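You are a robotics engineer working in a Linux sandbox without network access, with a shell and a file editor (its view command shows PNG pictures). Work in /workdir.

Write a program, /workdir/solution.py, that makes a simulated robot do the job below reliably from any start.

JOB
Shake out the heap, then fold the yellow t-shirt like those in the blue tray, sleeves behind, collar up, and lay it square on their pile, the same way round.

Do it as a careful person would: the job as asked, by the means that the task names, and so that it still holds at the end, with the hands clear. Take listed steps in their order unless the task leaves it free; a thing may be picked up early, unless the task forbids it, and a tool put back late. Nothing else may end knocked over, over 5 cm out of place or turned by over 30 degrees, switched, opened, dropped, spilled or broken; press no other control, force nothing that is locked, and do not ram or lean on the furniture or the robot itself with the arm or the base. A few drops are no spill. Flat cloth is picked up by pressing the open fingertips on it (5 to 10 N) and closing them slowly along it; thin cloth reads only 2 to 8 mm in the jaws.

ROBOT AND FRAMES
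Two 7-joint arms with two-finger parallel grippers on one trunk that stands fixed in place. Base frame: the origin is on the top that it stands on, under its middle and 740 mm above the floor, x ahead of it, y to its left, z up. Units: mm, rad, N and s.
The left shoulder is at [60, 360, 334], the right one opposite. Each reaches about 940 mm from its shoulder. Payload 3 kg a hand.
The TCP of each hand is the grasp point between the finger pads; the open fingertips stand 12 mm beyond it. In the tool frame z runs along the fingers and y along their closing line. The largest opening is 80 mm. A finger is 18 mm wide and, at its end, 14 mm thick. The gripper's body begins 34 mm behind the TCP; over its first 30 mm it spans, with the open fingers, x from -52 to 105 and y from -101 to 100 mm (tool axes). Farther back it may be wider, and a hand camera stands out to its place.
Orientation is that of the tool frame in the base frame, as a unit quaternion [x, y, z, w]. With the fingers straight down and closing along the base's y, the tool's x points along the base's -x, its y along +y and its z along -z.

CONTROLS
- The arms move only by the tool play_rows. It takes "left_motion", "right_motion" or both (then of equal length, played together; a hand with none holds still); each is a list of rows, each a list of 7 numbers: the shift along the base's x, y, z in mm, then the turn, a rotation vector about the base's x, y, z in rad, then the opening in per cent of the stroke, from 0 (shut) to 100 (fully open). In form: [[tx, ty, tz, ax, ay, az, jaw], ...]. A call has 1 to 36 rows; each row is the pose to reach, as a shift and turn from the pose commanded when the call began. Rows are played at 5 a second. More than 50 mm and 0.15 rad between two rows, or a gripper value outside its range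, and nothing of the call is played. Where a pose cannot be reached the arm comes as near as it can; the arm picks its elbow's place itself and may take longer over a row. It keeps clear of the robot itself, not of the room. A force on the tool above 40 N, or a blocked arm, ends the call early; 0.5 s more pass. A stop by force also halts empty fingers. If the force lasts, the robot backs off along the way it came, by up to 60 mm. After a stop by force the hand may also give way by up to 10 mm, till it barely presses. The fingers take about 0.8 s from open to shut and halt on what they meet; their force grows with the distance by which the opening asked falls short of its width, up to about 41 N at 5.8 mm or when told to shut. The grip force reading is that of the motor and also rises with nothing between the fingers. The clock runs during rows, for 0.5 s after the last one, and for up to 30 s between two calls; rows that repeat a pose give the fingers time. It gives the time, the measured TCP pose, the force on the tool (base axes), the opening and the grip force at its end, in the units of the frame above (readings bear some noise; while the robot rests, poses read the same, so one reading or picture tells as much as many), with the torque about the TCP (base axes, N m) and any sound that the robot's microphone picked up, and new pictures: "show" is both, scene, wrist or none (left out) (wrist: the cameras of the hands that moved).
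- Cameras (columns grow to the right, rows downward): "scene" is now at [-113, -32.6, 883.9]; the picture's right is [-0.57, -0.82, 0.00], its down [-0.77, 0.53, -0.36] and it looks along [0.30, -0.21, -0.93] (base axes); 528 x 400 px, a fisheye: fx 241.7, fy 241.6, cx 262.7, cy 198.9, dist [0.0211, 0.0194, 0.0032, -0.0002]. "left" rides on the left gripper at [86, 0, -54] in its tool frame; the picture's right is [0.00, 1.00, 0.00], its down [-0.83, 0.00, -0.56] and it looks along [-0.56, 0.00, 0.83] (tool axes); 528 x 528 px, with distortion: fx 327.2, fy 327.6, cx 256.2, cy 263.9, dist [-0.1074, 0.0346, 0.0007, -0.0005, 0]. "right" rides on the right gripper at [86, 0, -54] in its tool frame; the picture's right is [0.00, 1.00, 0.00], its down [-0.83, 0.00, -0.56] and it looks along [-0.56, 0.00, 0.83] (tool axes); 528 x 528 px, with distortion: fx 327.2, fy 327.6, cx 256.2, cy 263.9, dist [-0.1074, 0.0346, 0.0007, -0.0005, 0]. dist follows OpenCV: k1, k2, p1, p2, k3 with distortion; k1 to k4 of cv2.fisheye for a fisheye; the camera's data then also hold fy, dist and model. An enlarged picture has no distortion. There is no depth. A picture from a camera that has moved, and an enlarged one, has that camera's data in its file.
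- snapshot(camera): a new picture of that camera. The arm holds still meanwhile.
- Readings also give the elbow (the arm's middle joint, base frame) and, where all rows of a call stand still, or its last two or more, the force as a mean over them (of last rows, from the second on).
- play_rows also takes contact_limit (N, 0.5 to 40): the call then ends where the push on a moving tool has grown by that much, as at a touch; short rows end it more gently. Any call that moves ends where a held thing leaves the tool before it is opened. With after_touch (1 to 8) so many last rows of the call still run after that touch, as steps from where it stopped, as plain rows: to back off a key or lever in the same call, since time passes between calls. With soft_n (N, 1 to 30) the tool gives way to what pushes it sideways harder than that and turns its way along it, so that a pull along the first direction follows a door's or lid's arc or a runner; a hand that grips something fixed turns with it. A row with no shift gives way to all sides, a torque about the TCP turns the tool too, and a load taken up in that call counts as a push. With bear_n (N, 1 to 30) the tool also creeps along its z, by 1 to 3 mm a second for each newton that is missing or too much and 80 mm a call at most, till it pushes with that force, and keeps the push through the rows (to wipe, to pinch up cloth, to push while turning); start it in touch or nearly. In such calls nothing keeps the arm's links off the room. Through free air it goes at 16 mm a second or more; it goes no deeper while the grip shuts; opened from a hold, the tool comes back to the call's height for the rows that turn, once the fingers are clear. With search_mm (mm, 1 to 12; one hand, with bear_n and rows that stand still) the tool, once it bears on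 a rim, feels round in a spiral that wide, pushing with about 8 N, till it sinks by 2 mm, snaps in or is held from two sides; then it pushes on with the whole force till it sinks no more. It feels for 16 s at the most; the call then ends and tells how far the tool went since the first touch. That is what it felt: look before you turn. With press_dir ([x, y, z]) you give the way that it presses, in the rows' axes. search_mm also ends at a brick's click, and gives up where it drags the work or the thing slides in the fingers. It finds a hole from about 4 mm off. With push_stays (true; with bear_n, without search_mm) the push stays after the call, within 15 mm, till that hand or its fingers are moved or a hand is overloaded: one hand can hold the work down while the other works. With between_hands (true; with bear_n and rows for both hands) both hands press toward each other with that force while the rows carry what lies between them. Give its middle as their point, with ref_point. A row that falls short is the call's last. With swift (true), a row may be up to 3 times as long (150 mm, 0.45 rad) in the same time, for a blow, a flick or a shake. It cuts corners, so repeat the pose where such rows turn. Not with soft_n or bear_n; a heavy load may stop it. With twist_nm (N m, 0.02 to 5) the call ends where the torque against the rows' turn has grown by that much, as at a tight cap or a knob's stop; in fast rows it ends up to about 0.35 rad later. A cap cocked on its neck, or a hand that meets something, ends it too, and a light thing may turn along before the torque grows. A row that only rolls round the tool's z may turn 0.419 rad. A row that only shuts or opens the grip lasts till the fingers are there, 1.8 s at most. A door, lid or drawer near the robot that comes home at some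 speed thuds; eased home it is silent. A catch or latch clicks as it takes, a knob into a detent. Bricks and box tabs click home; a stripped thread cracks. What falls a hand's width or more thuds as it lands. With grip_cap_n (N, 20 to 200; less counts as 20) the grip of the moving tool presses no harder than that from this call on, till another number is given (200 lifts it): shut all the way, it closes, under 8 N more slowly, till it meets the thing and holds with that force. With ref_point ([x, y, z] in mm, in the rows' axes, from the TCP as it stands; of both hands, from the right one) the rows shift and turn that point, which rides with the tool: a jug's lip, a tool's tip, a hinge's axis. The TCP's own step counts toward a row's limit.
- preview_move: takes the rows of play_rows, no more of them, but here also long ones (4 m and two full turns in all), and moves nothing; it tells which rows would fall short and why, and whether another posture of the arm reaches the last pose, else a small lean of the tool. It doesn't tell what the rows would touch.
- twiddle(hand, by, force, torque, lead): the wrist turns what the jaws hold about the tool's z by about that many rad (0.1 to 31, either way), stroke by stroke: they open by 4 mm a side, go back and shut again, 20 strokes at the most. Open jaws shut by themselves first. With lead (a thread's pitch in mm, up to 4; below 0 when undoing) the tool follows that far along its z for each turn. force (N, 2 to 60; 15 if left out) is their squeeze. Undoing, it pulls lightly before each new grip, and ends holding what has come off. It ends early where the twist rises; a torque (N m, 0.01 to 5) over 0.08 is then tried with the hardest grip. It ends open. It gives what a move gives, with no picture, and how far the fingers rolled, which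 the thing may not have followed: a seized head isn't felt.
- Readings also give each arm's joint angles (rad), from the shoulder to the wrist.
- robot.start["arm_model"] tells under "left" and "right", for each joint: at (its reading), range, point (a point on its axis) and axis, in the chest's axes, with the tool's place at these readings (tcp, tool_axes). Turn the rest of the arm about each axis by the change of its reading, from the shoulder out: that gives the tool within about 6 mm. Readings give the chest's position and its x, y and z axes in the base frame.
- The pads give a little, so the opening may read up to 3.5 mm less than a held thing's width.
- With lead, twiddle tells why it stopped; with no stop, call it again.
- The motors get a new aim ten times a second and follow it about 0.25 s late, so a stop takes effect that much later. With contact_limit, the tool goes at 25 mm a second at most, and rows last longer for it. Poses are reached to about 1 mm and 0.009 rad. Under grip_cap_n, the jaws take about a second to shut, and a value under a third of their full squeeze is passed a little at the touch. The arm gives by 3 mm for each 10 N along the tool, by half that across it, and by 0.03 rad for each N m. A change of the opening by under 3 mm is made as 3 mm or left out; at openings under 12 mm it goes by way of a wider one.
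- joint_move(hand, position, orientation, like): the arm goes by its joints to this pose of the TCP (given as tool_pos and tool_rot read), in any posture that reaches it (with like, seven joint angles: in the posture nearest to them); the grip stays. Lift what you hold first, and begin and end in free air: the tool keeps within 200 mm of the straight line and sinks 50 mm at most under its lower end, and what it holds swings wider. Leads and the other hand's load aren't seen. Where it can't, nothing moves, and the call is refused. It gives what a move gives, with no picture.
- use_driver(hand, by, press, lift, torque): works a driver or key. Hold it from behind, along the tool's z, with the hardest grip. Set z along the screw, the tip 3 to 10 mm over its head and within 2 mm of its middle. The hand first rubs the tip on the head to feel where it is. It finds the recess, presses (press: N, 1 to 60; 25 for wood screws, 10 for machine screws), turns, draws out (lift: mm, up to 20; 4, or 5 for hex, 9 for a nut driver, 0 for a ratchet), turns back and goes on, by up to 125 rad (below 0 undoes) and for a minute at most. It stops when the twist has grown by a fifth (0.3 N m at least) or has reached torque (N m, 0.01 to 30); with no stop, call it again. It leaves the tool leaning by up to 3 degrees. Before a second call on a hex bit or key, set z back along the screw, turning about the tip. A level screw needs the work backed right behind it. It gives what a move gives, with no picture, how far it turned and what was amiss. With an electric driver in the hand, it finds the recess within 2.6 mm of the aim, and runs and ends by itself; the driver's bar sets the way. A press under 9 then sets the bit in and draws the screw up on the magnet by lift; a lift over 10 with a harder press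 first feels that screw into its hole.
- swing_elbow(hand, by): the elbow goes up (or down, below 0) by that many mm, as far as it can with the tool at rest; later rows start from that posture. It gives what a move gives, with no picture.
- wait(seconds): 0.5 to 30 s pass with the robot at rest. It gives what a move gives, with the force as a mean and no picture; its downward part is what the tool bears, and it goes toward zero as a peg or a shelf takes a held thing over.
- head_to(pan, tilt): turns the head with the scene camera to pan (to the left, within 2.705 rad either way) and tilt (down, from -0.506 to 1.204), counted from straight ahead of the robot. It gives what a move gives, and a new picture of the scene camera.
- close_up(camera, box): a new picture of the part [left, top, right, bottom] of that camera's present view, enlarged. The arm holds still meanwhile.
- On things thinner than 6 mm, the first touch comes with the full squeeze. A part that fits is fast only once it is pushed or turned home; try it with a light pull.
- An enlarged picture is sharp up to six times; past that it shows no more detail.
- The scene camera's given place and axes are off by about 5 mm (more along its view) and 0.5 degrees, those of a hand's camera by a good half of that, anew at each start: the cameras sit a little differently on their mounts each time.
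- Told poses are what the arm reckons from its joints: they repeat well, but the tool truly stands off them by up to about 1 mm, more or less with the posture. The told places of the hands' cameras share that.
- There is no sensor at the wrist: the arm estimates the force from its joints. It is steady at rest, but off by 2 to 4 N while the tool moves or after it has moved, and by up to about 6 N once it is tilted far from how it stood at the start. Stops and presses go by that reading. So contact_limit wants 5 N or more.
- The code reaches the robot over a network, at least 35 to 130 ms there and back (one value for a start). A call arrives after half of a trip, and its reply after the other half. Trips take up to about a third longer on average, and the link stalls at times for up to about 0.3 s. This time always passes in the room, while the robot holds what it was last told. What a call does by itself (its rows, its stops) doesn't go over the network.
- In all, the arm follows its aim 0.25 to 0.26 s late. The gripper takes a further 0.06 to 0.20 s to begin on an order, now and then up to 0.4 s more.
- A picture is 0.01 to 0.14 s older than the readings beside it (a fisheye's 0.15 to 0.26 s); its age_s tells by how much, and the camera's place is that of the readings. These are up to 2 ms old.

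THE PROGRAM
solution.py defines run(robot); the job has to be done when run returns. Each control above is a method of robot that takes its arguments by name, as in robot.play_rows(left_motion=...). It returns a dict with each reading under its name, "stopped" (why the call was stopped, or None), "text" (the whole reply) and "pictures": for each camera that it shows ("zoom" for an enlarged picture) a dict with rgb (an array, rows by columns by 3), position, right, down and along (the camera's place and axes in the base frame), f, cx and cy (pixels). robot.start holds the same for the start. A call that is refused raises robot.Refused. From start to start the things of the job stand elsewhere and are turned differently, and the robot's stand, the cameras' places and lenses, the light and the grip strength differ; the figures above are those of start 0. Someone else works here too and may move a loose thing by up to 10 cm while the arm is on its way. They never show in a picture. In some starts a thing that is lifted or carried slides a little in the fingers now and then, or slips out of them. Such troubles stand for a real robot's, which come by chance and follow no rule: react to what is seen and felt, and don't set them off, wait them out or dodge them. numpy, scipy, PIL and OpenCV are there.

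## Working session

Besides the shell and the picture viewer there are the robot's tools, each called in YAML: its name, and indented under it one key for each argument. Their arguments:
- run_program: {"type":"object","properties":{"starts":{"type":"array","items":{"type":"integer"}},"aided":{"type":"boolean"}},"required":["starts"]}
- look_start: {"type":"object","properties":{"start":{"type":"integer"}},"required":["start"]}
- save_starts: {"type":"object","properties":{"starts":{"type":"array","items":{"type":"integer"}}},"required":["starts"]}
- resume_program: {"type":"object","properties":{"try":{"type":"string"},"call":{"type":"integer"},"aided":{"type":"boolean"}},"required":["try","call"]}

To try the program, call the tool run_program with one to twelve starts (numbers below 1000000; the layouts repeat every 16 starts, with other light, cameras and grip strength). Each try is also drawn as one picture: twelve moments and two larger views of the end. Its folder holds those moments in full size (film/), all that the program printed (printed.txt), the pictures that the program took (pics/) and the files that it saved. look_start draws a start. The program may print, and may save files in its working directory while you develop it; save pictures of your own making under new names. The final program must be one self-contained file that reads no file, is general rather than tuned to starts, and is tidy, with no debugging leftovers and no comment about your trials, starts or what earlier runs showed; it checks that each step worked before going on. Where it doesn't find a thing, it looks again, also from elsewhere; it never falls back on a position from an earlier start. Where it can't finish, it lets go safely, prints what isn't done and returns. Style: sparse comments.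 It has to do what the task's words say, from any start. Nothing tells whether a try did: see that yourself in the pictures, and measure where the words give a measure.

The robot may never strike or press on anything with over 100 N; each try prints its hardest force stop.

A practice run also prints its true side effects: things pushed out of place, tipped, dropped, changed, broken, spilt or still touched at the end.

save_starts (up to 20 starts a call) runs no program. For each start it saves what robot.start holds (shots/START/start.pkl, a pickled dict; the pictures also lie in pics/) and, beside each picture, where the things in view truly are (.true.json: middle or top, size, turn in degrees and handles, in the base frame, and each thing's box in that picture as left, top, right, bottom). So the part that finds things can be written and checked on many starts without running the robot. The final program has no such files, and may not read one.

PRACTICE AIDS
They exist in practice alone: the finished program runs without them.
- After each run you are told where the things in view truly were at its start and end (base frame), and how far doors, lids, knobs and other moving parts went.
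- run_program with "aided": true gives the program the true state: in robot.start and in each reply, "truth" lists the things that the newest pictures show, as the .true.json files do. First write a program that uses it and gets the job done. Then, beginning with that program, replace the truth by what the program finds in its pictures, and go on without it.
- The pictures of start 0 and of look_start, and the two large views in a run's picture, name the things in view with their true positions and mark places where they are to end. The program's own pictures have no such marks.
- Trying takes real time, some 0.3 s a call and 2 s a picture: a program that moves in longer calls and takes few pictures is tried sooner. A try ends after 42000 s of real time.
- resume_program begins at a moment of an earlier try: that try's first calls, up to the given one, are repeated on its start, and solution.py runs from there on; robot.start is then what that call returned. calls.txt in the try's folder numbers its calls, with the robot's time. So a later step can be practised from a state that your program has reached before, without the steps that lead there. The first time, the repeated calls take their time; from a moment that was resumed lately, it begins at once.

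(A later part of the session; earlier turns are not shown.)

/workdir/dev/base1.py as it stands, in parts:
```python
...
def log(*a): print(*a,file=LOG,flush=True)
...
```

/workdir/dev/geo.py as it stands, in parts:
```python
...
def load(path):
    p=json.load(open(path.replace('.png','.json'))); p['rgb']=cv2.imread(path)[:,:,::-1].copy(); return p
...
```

View /workdir/view/m.png

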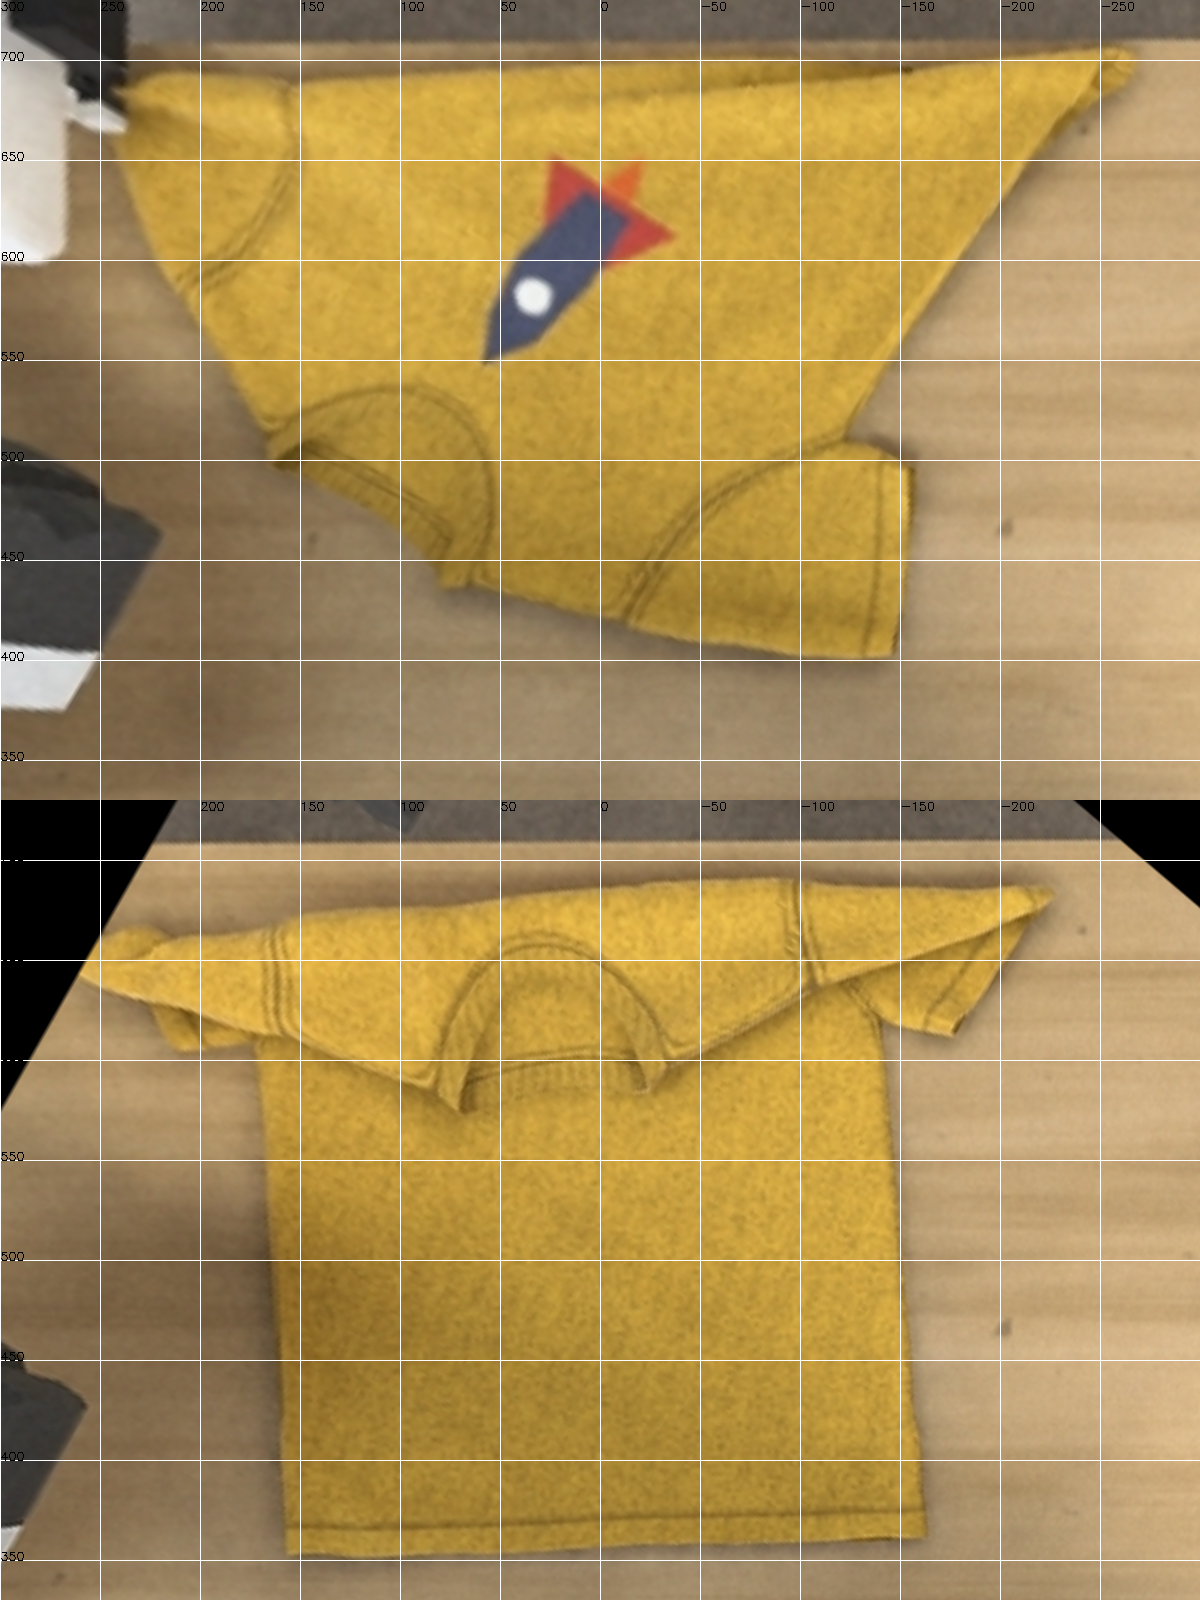

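```bash
cd /workdir
cat > dev/kin.py <<'EOF'
import numpy as np, pickle
from scipy.spatial.transform import Rotation as Rot
_M=pickle.load(open('/workdir/shots/0/start.pkl','rb'))['arm_model']
def rod(a,t):
    K=np.array([[0,-a[2],a[1]],[a[2],0,-a[0]],[-a[1],a[0],0]]); return np.eye(3)+np.sin(t)*K+(1-np.cos(t))*K@K
class Arm:
    def __init__(s,h):
        m=_M[h]; s.at=np.array(m['at']); s.lim=np.array(m['range']); s.P=np.array(m['point'])+[0,0,334]; s.A=np.array(m['axis']); s.A/=np.linalg.norm(s.A,axis=1)[:,None]
        s.tcp=np.array(m['tcp'])+[0,0,334]; s.R0=Rot.from_matrix(np.array(m['tool_axes']).T).as_matrix(); s.q=s.at.copy(); s.h=h
    def fk(s,q):
        R=np.eye(3); t=np.zeros(3); P=[];A=[]
        for i in range(7):
            p=R@s.P[i]+t; a=R@s.A[i]; P.append(p);A.append(a)
            G=rod(a,q[i]-s.at[i]); R=G@R; t=G@(t-p)+p
        return R@s.tcp+t,R@s.R0,np.array(P),np.array(A)
    def ik(s,p,R,q=None,it=25):
        q=(s.q if q is None else q).copy(); lo,hi=s.lim.T
        for k in range(it):
            x,X,P,A=s.fk(q); e=np.r_[(p-x)/300,Rot.from_matrix(R@X.T).as_rotvec()]
            J=np.vstack([np.cross(A,x-P).T/300,A.T])
            Ji=J.T@np.linalg.inv(J@J.T+1e-4*np.eye(6))
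            g=np.maximum(0,lo+0.3-q)-np.maximum(0,q-hi+0.3); g[2]-=0.03*q[2]
            dq=Ji@e+((np.eye(7)-Ji@J)@g*0.3 if k<it-5 else 0)
            dq*=min(1,0.2/(abs(dq).max()+1e-9)); q=np.clip(q+dq,lo,hi)
        x,X,P,A=s.fk(q)
        return q,np.linalg.norm(p-x)+100*np.linalg.norm(Rot.from_matrix(R@X.T).as_rotvec())
    def move(s,p,R,verbose=True):
        p=np.array(p,float); x,X,_,_=s.fk(s.q); rv=Rot.from_matrix(R@X.T).as_rotvec()
        n=int(max(np.linalg.norm(p-x)/40,np.linalg.norm(rv)/0.13))+1; worst=0; mg=9
        for k in range(1,n+1):
            s.q,e=s.ik(x+(p-x)*k/n,Rot.from_rotvec(rv*k/n).as_matrix()@X,it=12); worst=max(worst,e); mg=min(mg,np.minimum(s.q-s.lim[:,0],s.lim[:,1]-s.q).min())
        _,_,P,_=s.fk(s.q)
        if verbose: print(s.h,p.round(),'err %.1f margin %.2f'%(worst,mg),'q',s.q.round(2),'elbow',P[3].round(),'wrist',P[4].round())
        return worst,mg
DOWN=np.diag([-1.,1,-1])
def ori(yaw=0,pitch=0,roll=0): return Rot.from_euler('ZYX',[yaw,pitch,roll],degrees=True).as_matrix()@DOWN
EOF
python3 - <<'EOF'
import sys;sys.path.insert(0,'/workdir/dev')
from kin import *
np.set_printoptions(suppress=True,linewidth=200)
for yaw,pi,X in((90,-90,450),(90,-105,450),(70,-90,500),(110,-100,450)):
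    print('--',yaw,pi)
    a=Arm('right'); a.move([420,-330,350],ori(30),False)
    d=np.array([np.cos(np.radians(yaw)),np.sin(np.radians(yaw)),0]); n=np.array([d[1],-d[0],0]); T=np.array([X,0,300])
    a.move(T-d*230+n*130+[0,0,40],ori(yaw+20,-80))
    a.move(T-d*200+[0,0,30],ori(yaw,-85))
    a.move(T-d*60,ori(yaw,pi))
    a.move(T,ori(yaw,pi))
    a.move([450,-170,520],ori(75,-40))
    a.move([450,0,780],ori(60,-40))
EOF
```

```text
-- 90 -90
right [ 580. -230.  340.] err 0.0 margin 0.44 q [ 0.43  0.39 -0.64  1.9   1.26  2.   -2.4 ] elbow [ 246. -330.  601.] wrist [ 590. -431.  439.]
right [ 450. -200.  330.] err 0.0 margin 0.41 q [ 0.48 -0.2  -0.59  2.62  1.37  1.48 -2.44] elbow [  84. -399.  657.] wrist [ 393. -400.  415.]
right [450. -60. 300.] err 0.0 margin 0.41 q [ 0.63 -0.02 -0.36  2.58  1.79  1.42 -2.58] elbow [ 135. -342.  651.] wrist [ 403. -267.  374.]
right [450.   0. 300.] err 0.0 margin 0.49 q [ 0.68  0.04 -0.27  2.51  1.93  1.35 -2.59] elbow [ 144. -320.  647.] wrist [ 404. -207.  375.]
right [ 450. -170.  520.] err 0.0 margin 0.47 q [ 0.33 -0.62 -0.07  2.35  0.62  1.11 -1.24] elbow [ -48. -403.  639.] wrist [ 329. -298.  660.]
right [450.   0. 780.] err 0.0 margin 0.77 q [ 0.3  -0.22  0.28  1.38  0.36  1.34 -0.42] elbow [  60. -336.  660.] wrist [ 322. -151.  887.]
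-- 90 -105
right [ 580. -230.  340.] err 0.0 margin 0.44 q [ 0.43  0.39 -0.64  1.9   1.26  2.   -2.4 ] elbow [ 246. -330.  601.] wrist [ 590. -431.  439.]
right [ 450. -200.  330.] err 0.0 margin 0.41 q [ 0.48 -0.2  -0.59  2.62  1.37  1.48 -2.44] elbow [  84. -399.  657.] wrist [ 393. -400.  415.]
right [450. -60. 300.] err 0.0 margin 0.41 q [ 0.61  0.14 -0.39  2.57  1.91  1.76 -2.7 ] elbow [ 177. -316.  636.] wrist [ 412. -280.  323.]
right [450.   0. 300.] err 0.0 margin 0.49 q [ 0.67  0.18 -0.29  2.51  2.05  1.69 -2.7 ] elbow [ 180. -296.  631.] wrist [ 412. -220.  323.]
right [ 450. -170.  520.] err 0.0 margin 0.44 q [ 0.31 -0.62 -0.05  2.35  0.64  1.11 -1.25] elbow [ -49. -399.  639.] wrist [ 329. -297.  661.]
right [450.   0. 780.] err 0.0 margin 0.77 q [ 0.28 -0.22  0.29  1.38  0.36  1.34 -0.42] elbow [  60. -335.  660.] wrist [ 321. -150.  887.]
-- 70 -90
right [ 543. -261.  340.] err 0.0 margin 0.39 q [ 1.04  0.18 -1.3   2.28  1.39  1.75 -2.39] elbow [ 169. -332.  641.] wrist [ 484. -453.  439.]
right [ 432. -188.  330.] err 0.0 margin 0.17 q [ 0.87 -0.64 -0.81  2.86  1.64  0.84 -2.52] elbow [  13. -508.  621.] wrist [ 315. -358.  419.]
right [479. -56. 300.] err 0.0 margin 0.23 q [ 1.16 -0.11 -0.79  2.64  2.18  1.14 -2.73] elbow [ 123. -362.  655.] wrist [ 375. -239.  380.]
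right [500.   0. 300.] err 0.0 margin 0.46 q [ 1.18  0.04 -0.69  2.51  2.32  1.15 -2.69] elbow [ 137. -311.  648.] wrist [ 393. -181.  379.]
right [ 450. -170.  520.] err 0.0 margin 0.47 q [ 0.57 -0.65 -0.25  2.36  0.48  1.04 -1.14] elbow [ -35. -446.  635.] wrist [ 331. -305.  655.]
right [450.   0. 780.] err 0.0 margin 0.76 q [ 0.54 -0.21  0.1   1.38  0.29  1.32 -0.38] elbow [  67. -347.  660.] wrist [ 324. -153.  886.]
-- 110 -100
right [ 651. -172.  340.] err 0.0 margin 0.46 q [ 0.15  0.77 -0.26  1.22  1.2   2.2  -2.24] elbow [ 338. -338.  504.] wrist [ 723. -365.  429.]
right [ 518. -188.  330.] err 0.0 margin 0.89 q [ 0.22  0.21 -0.32  2.15  1.24  1.85 -2.44] elbow [ 205. -353.  627.] wrist [ 533. -396.  415.]
right [471. -56. 300.] err 0.0 margin 0.76 q [ 0.32  0.29 -0.13  2.28  1.55  1.84 -2.56] elbow [ 224. -318.  613.] wrist [ 499. -276.  336.]
right [450.   0. 300.] err 0.0 margin 0.74 q [ 0.38  0.28 -0.06  2.3   1.65  1.75 -2.56] elbow [ 215. -303.  616.] wrist [ 479. -220.  337.]
right [ 450. -170.  520.] err 0.0 margin 0.55 q [ 0.14 -0.62  0.07  2.34  0.72  1.17 -1.31] elbow [ -55. -370.  639.] wrist [ 329. -293.  664.]
right [450.   0. 780.] err 0.0 margin 0.78 q [ 0.11 -0.24  0.42  1.38  0.42  1.35 -0.45] elbow [  55. -327.  659.] wrist [ 320. -149.  888.]
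```

```bash
cd /workdir; python3 - <<'EOF'
import cv2,numpy as np,glob
fs=['runs/007_start14/v06_tip2.png','runs/007_start14/v11_laid.png','runs/007_start26/v11_laid.png','runs/007_start23/v02_tip1.png','runs/007_start29/v05_hang2.png','runs/003_start10/pics/018_right.png','runs/007_start13/v06_tip2.png','shots/8/pics/000_scene.png']
o=[]
for f in fs:
    im=cv2.resize(cv2.imread(f),(400,400)); a=cv2.GaussianBlur(im.astype(np.float32),(0,0),0.8)+4
    r=a[...,0]/a[...,1]
    lv=np.digitize(r,[0.3,0.4,0.5,0.6,0.7])
    pal=np.array([[0,0,255],[0,128,255],[0,255,255],[0,200,0],[255,100,0],[60,60,60]],np.uint8)
    o.append(np.vstack([im,pal[lv]]))
cv2.imwrite('view/m.png',np.vstack([np.hstack(o[:4]),np.hstack(o[4:])]))
EOF
```

```text
(no output)
```

View /workdir/view/m.png

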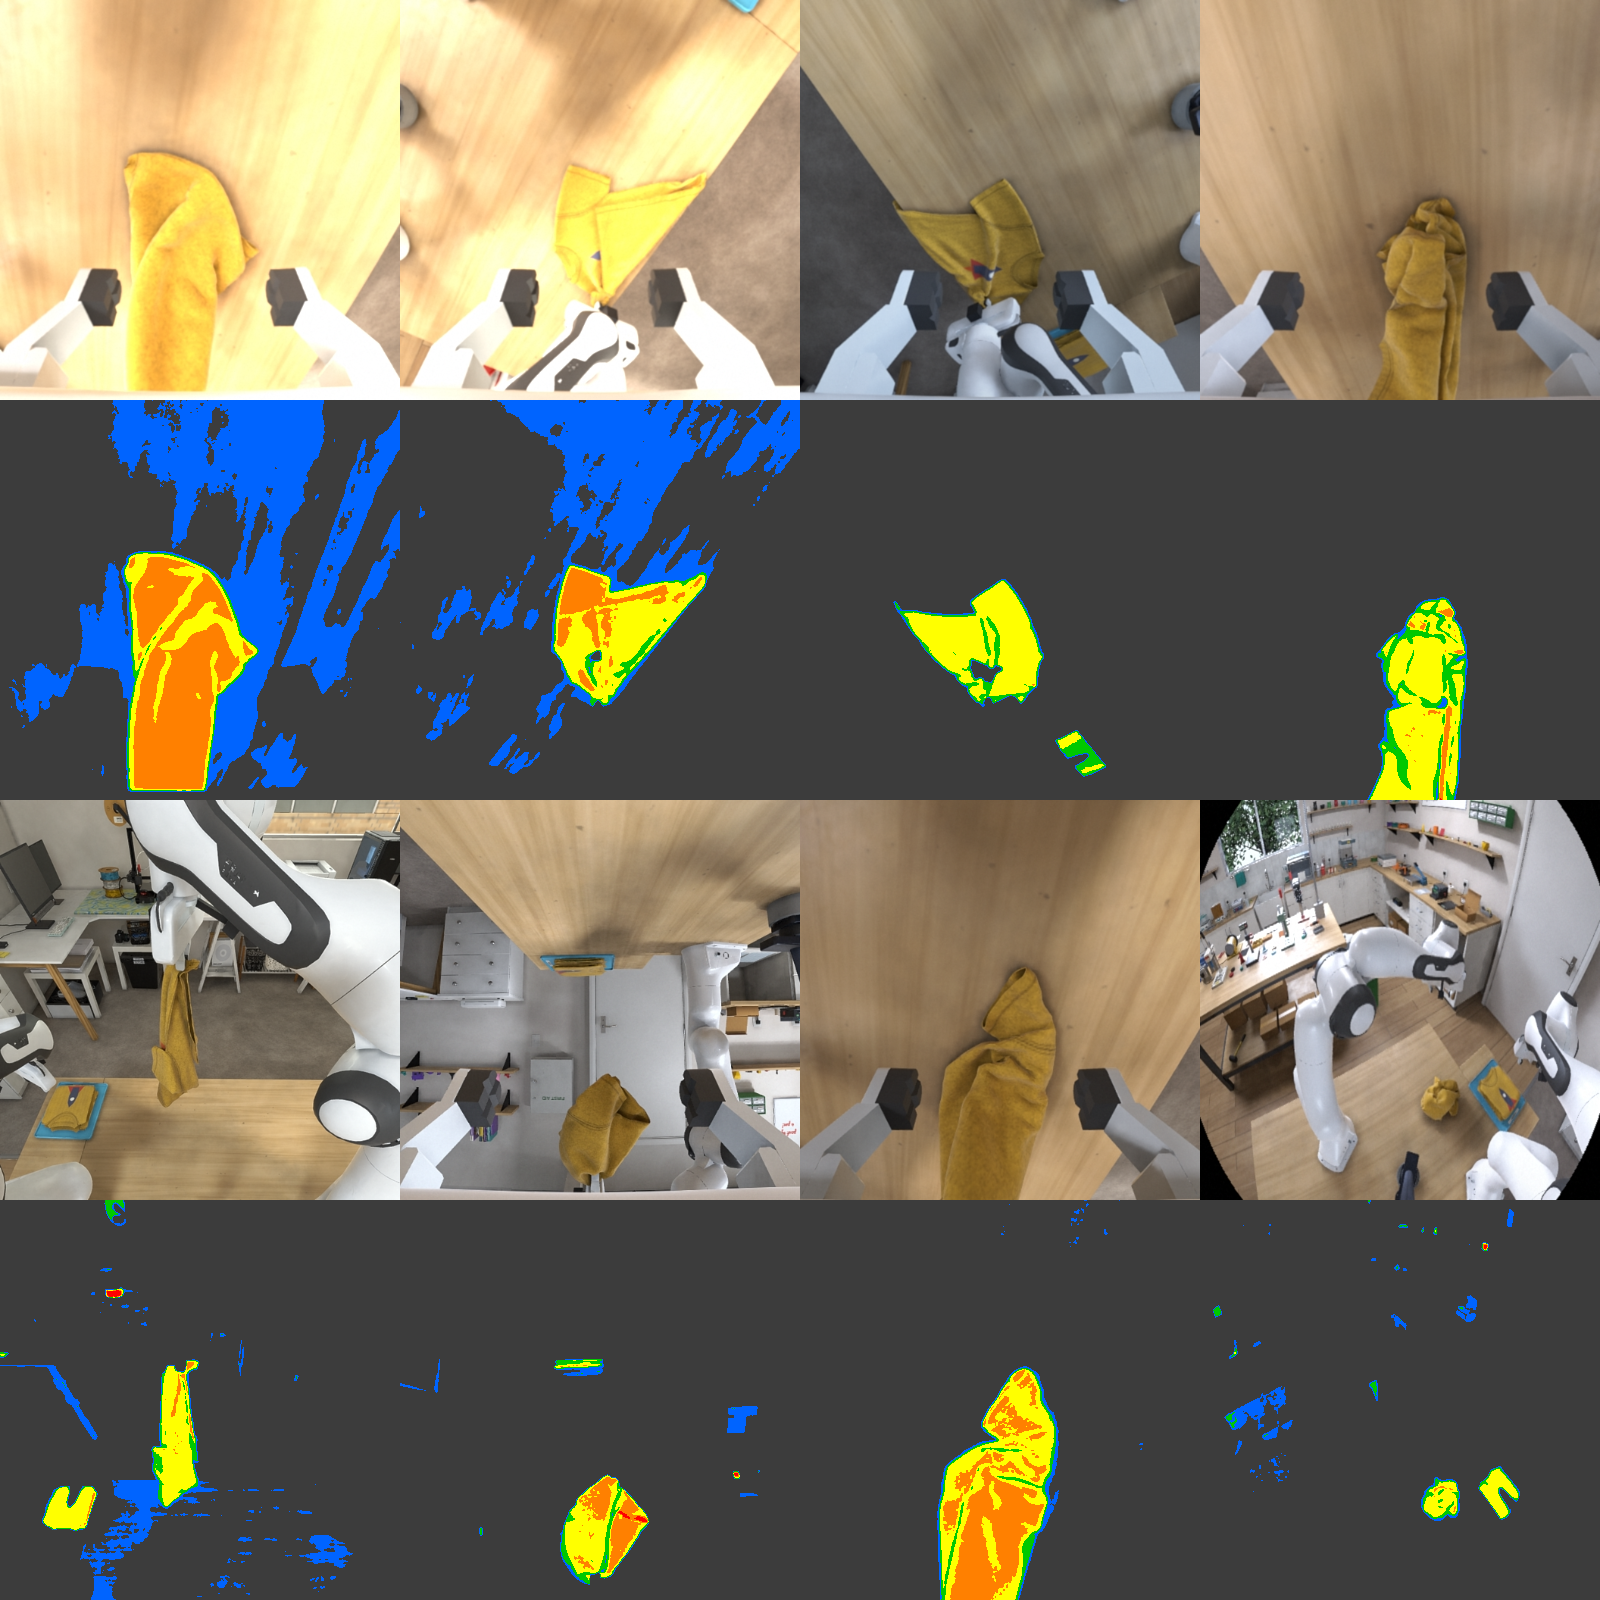

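```bash
cd /workdir; ls; wc -l dev/*.py solution.py
```

```text
dev
pics
runs
shots
solution.py
start0
view
   48 dev/base0.py
   74 dev/base1.py
   29 dev/geo.py
   36 dev/kin.py
   11 dev/mont.py
  158 solution.py
  356 total
```

```bash
cd /workdir; cat dev/geo.py dev/base1.py dev/kin.py dev/mont.py
```

```text
import numpy as np, cv2, json
def cam_axes(p):
    return np.array([p['right'],p['down'],p['along']],float)
def project(p,P):
    P=np.asarray(P,float); q=(P-np.asarray(p['position'],float))@cam_axes(p).T
    x,y,z=q[...,0],q[...,1],q[...,2]
    d=p.get('dist'); m=p.get('model')
    if m=='fisheye':
        r=np.hypot(x,y)+1e-9; t=np.arctan2(r,z); t2=t*t
        s=t*(1+t2*(d[0]+t2*(d[1]+t2*(d[2]+t2*d[3]))))/r
        u,v=x*s,y*s; ok=t<1.35
    else:
        zz=np.maximum(z,1e-6); u,v=x/zz,y/zz; r2=u*u+v*v; ok=(z>1)&(r2<2.2)
        if d is not None and len(d):
            k=1+r2*(d[0]+r2*(d[1]+r2*d[4]))
            u,v=u*k+2*d[2]*u*v+d[3]*(r2+2*u*u),v*k+d[2]*(r2+2*v*v)+2*d[3]*u*v
    U=np.stack([u*p['f']+p['cx'],v*p.get('fy',p['f'])+p['cy']],-1)
    U[~ok]=-1e4
    return U
def ortho(p,x0,x1,y0,y1,res,z=0):
    X,Y=np.meshgrid(np.arange(x1,x0,-res),np.arange(y1,y0,-res),indexing='ij')
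    U=project(p,np.stack([X,Y,X*0+z],-1)).astype(np.float32)
    return cv2.remap(p['rgb'],U[...,0],U[...,1],cv2.INTER_LINEAR)
def load(path):
    p=json.load(open(path.replace('.png','.json'))); p['rgb']=cv2.imread(path)[:,:,::-1].copy(); return p
import pickle,glob
def loadv(pat):
    f=sorted(glob.glob(pat))[0]
    d=pickle.load(open(f[:-4]+'.pkl','rb')); p=d['cam']; p['rgb']=cv2.imread(f[:-4]+'.png')[:,:,::-1].copy(); return p,d
import numpy as np, cv2, pickle, time
from scipy.spatial.transform import Rotation as Rot
DOWN=np.diag([-1.,1,-1]); HANDS=('left','right'); BASE={'left':np.array([60.,360]),'right':np.array([60.,-360])}
def Rz(a): return Rot.from_euler('z',a,degrees=True).as_matrix()
def Ry(a): return Rot.from_euler('y',a,degrees=True).as_matrix()
def Rx(a): return Rot.from_euler('x',a,degrees=True).as_matrix()
def ori(yaw=0,pitch=0,roll=0): return Rz(yaw)@Ry(pitch)@Rx(roll)@DOWN
def V(*a): return np.hstack(a).astype(float)
def unit(v): return v/np.linalg.norm(v)
def ang(v): return np.degrees(np.arctan2(v[1],v[0]))
LOG=open('log.txt','w')
def log(*a): print(*a,file=LOG,flush=True)
class Bot:
    def __init__(s,robot):
        s.r=robot; s.last=robot.start; s.jaw={h:(100. if s.last[h+'_finger_gap']>60 else 0.) for h in HANDS}; s.t0=time.time(); s.n=0; s.k=0; s.truth=None; s.note(robot.start)
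    def note(s,r):
        for t in r.get('truth') or []:
            if t['name']=='yellow t-shirt': s.truth=t
    def pos(s,h): return np.array(s.last[h+'_tool_pos'],float)
    def rot(s,h): return Rot.from_quat(s.last[h+'_tool_rot']).as_matrix()
    def call(s,name,**k):
        r=getattr(s.r,name)(**k); s.n+=1; s.note(r)
        if 'left_tool_pos' in r: s.last=r
        extra=[l for l in r.get('text','').split('\n') if l and not l.startswith(('left_','right_','clock','chest','head pan','left joints','right joints','pictures','truth','stops so far','taken','stopped in')) and 'times; it has' not in l]
        if extra: log('  TEXT',name,' | '.join(extra)[:600])
        if r.get('stopped'): log('STOP',name,r['stopped'])
        return r
    def go(s,step=48,hold=0,**kw):
        """each hand: list of waypoints (pos,R,jaw); None keeps. A 4th entry is the least number of rows."""
        T={h:kw.pop(h) for h in HANDS if h in kw}
        T={h:([t] if isinstance(t,tuple) else t) for h,t in T.items()}
        cur={h:(s.pos(h),s.rot(h),s.jaw[h]) for h in T}; out={h:[] for h in T}
        for i in range(max(len(t) for t in T.values())):
            n=1; seg={}
            for h,t in T.items():
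                w=(list(t[i])+[None]*3)[:4] if i<len(t) else [None]*4
                p0,R0,j0=cur[h]
                p=p0 if w[0] is None else np.array(w[0],float); R=R0 if w[1] is None else w[1]; j=j0 if w[2] is None else w[2]
                rv=Rot.from_matrix(R@R0.T).as_rotvec(); seg[h]=(p0,p,R0,rv,j0,j); cur[h]=(p,R,j)
                n=max(n,w[3] or 1,int(np.ceil(np.linalg.norm(p-p0)/step)),int(np.ceil(np.linalg.norm(rv)/(0.135*max(1,step/48)))))
            for h,(p0,p,R0,rv,j0,j) in seg.items():
                out[h]+=[(p0+(p-p0)*k/n,Rot.from_rotvec(rv*k/n).as_matrix()@R0,j0+(j-j0)*k/n) for k in range(1,n+1)]
        for h in T: out[h]+=[out[h][-1]]*hold
        N=len(out[h])
        if step>48: kw['swift']=True
        for a in range(0,N,36):
            A={}
            for h in T:
                p0,R0=s.pos(h),s.rot(h)
                A[h+'_motion']=[[float(v) for v in (*(p-p0),*Rot.from_matrix(R@R0.T).as_rotvec(),j)] for p,R,j in out[h][a:a+36]]
                s.jaw[h]=A[h+'_motion'][-1][6]
            r=s.call('play_rows',**A,**kw)
            if r.get('stopped'): break
        s.say()
        return r
    def say(s,tag=''):
        L=s.last
        log(s.n,tag,'t=%.1f real=%.0f'%(L['clock'],time.time()-s.t0),*[f"{h[0]}: {np.round(L[h+'_tool_pos']).astype(int).tolist()} F{L[h+'_ft_force']} gap {L[h+'_finger_gap']}" for h in HANDS])
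    def cam_pose(s,target,dist,yaw,pitch):
        R=ori(yaw,pitch); al=R@np.array([-0.56,0,0.83])
        c=np.asarray(target,float)-al*dist
        return c-R@np.array([86,0,-54.]),R
    def shot(s,tag,cam,box=None):
        r=s.call('snapshot',camera=cam) if box is None else s.call('close_up',camera=cam,box=box)
        p=r['pictures'][cam if box is None else 'zoom']; s.k+=1
        cv2.imwrite(f'v{s.k:02d}_{tag}.png',p['rgb'][:,:,::-1])
        pickle.dump({'cam':{k:v for k,v in p.items() if k!='rgb'},'truth':s.truth,'last':{k:v for k,v in s.last.items() if k not in('pictures','text')}},open(f'v{s.k:02d}_{tag}.pkl','wb'))
        t=s.truth or {}
        log('shot',s.k,tag,t.get('own_corners'),t.get('neck'),t.get('lies_open'),t.get('top_z'))
        return p
    def corners(s): return np.array(s.truth['own_corners'])
    def yaw_for(s,h,p,yaw):
        az=ang(np.asarray(p)[:2]-BASE[h]); mid=az+(-25 if h=='left' else 25)
        return mid+(yaw-mid+90)%180-90
import numpy as np, pickle
from scipy.spatial.transform import Rotation as Rot
_M=pickle.load(open('/workdir/shots/0/start.pkl','rb'))['arm_model']
def rod(a,t):
    K=np.array([[0,-a[2],a[1]],[a[2],0,-a[0]],[-a[1],a[0],0]]); return np.eye(3)+np.sin(t)*K+(1-np.cos(t))*K@K
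class Arm:
    def __init__(s,h):
        m=_M[h]; s.at=np.array(m['at']); s.lim=np.array(m['range']); s.P=np.array(m['point'])+[0,0,334]; s.A=np.array(m['axis']); s.A/=np.linalg.norm(s.A,axis=1)[:,None]
        s.tcp=np.array(m['tcp'])+[0,0,334]; s.R0=Rot.from_matrix(np.array(m['tool_axes']).T).as_matrix(); s.q=s.at.copy(); s.h=h
    def fk(s,q):
        R=np.eye(3); t=np.zeros(3); P=[];A=[]
        for i in range(7):
            p=R@s.P[i]+t; a=R@s.A[i]; P.append(p);A.append(a)
            G=rod(a,q[i]-s.at[i]); R=G@R; t=G@(t-p)+p
        return R@s.tcp+t,R@s.R0,np.array(P),np.array(A)
    def ik(s,p,R,q=None,it=25):
        q=(s.q if q is None else q).copy(); lo,hi=s.lim.T
        for k in range(it):
            x,X,P,A=s.fk(q); e=np.r_[(p-x)/300,Rot.from_matrix(R@X.T).as_rotvec()]
            J=np.vstack([np.cross(A,x-P).T/300,A.T])
            Ji=J.T@np.linalg.inv(J@J.T+1e-4*np.eye(6))
            g=np.maximum(0,lo+0.3-q)-np.maximum(0,q-hi+0.3); g[2]-=0.03*q[2]
            dq=Ji@e+((np.eye(7)-Ji@J)@g*0.3 if k<it-5 else 0)
            dq*=min(1,0.2/(abs(dq).max()+1e-9)); q=np.clip(q+dq,lo,hi)
        x,X,P,A=s.fk(q)
        return q,np.linalg.norm(p-x)+100*np.linalg.norm(Rot.from_matrix(R@X.T).as_rotvec())
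    def move(s,p,R,verbose=True):
        p=np.array(p,float); x,X,_,_=s.fk(s.q); rv=Rot.from_matrix(R@X.T).as_rotvec()
        n=int(max(np.linalg.norm(p-x)/40,np.linalg.norm(rv)/0.13))+1; worst=0; mg=9
        for k in range(1,n+1):
            s.q,e=s.ik(x+(p-x)*k/n,Rot.from_rotvec(rv*k/n).as_matrix()@X,it=12); worst=max(worst,e); mg=min(mg,np.minimum(s.q-s.lim[:,0],s.lim[:,1]-s.q).min())
        _,_,P,_=s.fk(s.q)
        if verbose: print(s.h,p.round(),'err %.1f margin %.2f'%(worst,mg),'q',s.q.round(2),'elbow',P[3].round(),'wrist',P[4].round())
        return worst,mg
DOWN=np.diag([-1.,1,-1])
def ori(yaw=0,pitch=0,roll=0): return Rot.from_euler('ZYX',[yaw,pitch,roll],degrees=True).as_matrix()@DOWN
import sys,cv2,numpy as np,glob,os
# mont.py out cols height files...
out,cols,H=sys.argv[1],int(sys.argv[2]),int(sys.argv[3])
ims=[]
for f in sys.argv[4:]:
    im=cv2.imread(f); s=H/im.shape[0]; im=cv2.resize(im,None,fx=s,fy=s,interpolation=cv2.INTER_AREA if s<1 else cv2.INTER_CUBIC)
    cv2.putText(im,os.path.basename(f)[:-4],(4,16),0,0.5,(0,255,0),1); ims.append(im)
W=max(i.shape[1] for i in ims); H=max(i.shape[0] for i in ims)
rows=(len(ims)+cols-1)//cols; M=np.zeros((rows*H,cols*W,3),np.uint8)
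for k,i in enumerate(ims): M[k//cols*H:k//cols*H+i.shape[0],k%cols*W:k%cols*W+i.shape[1]]=i
cv2.imwrite(out,M)
```

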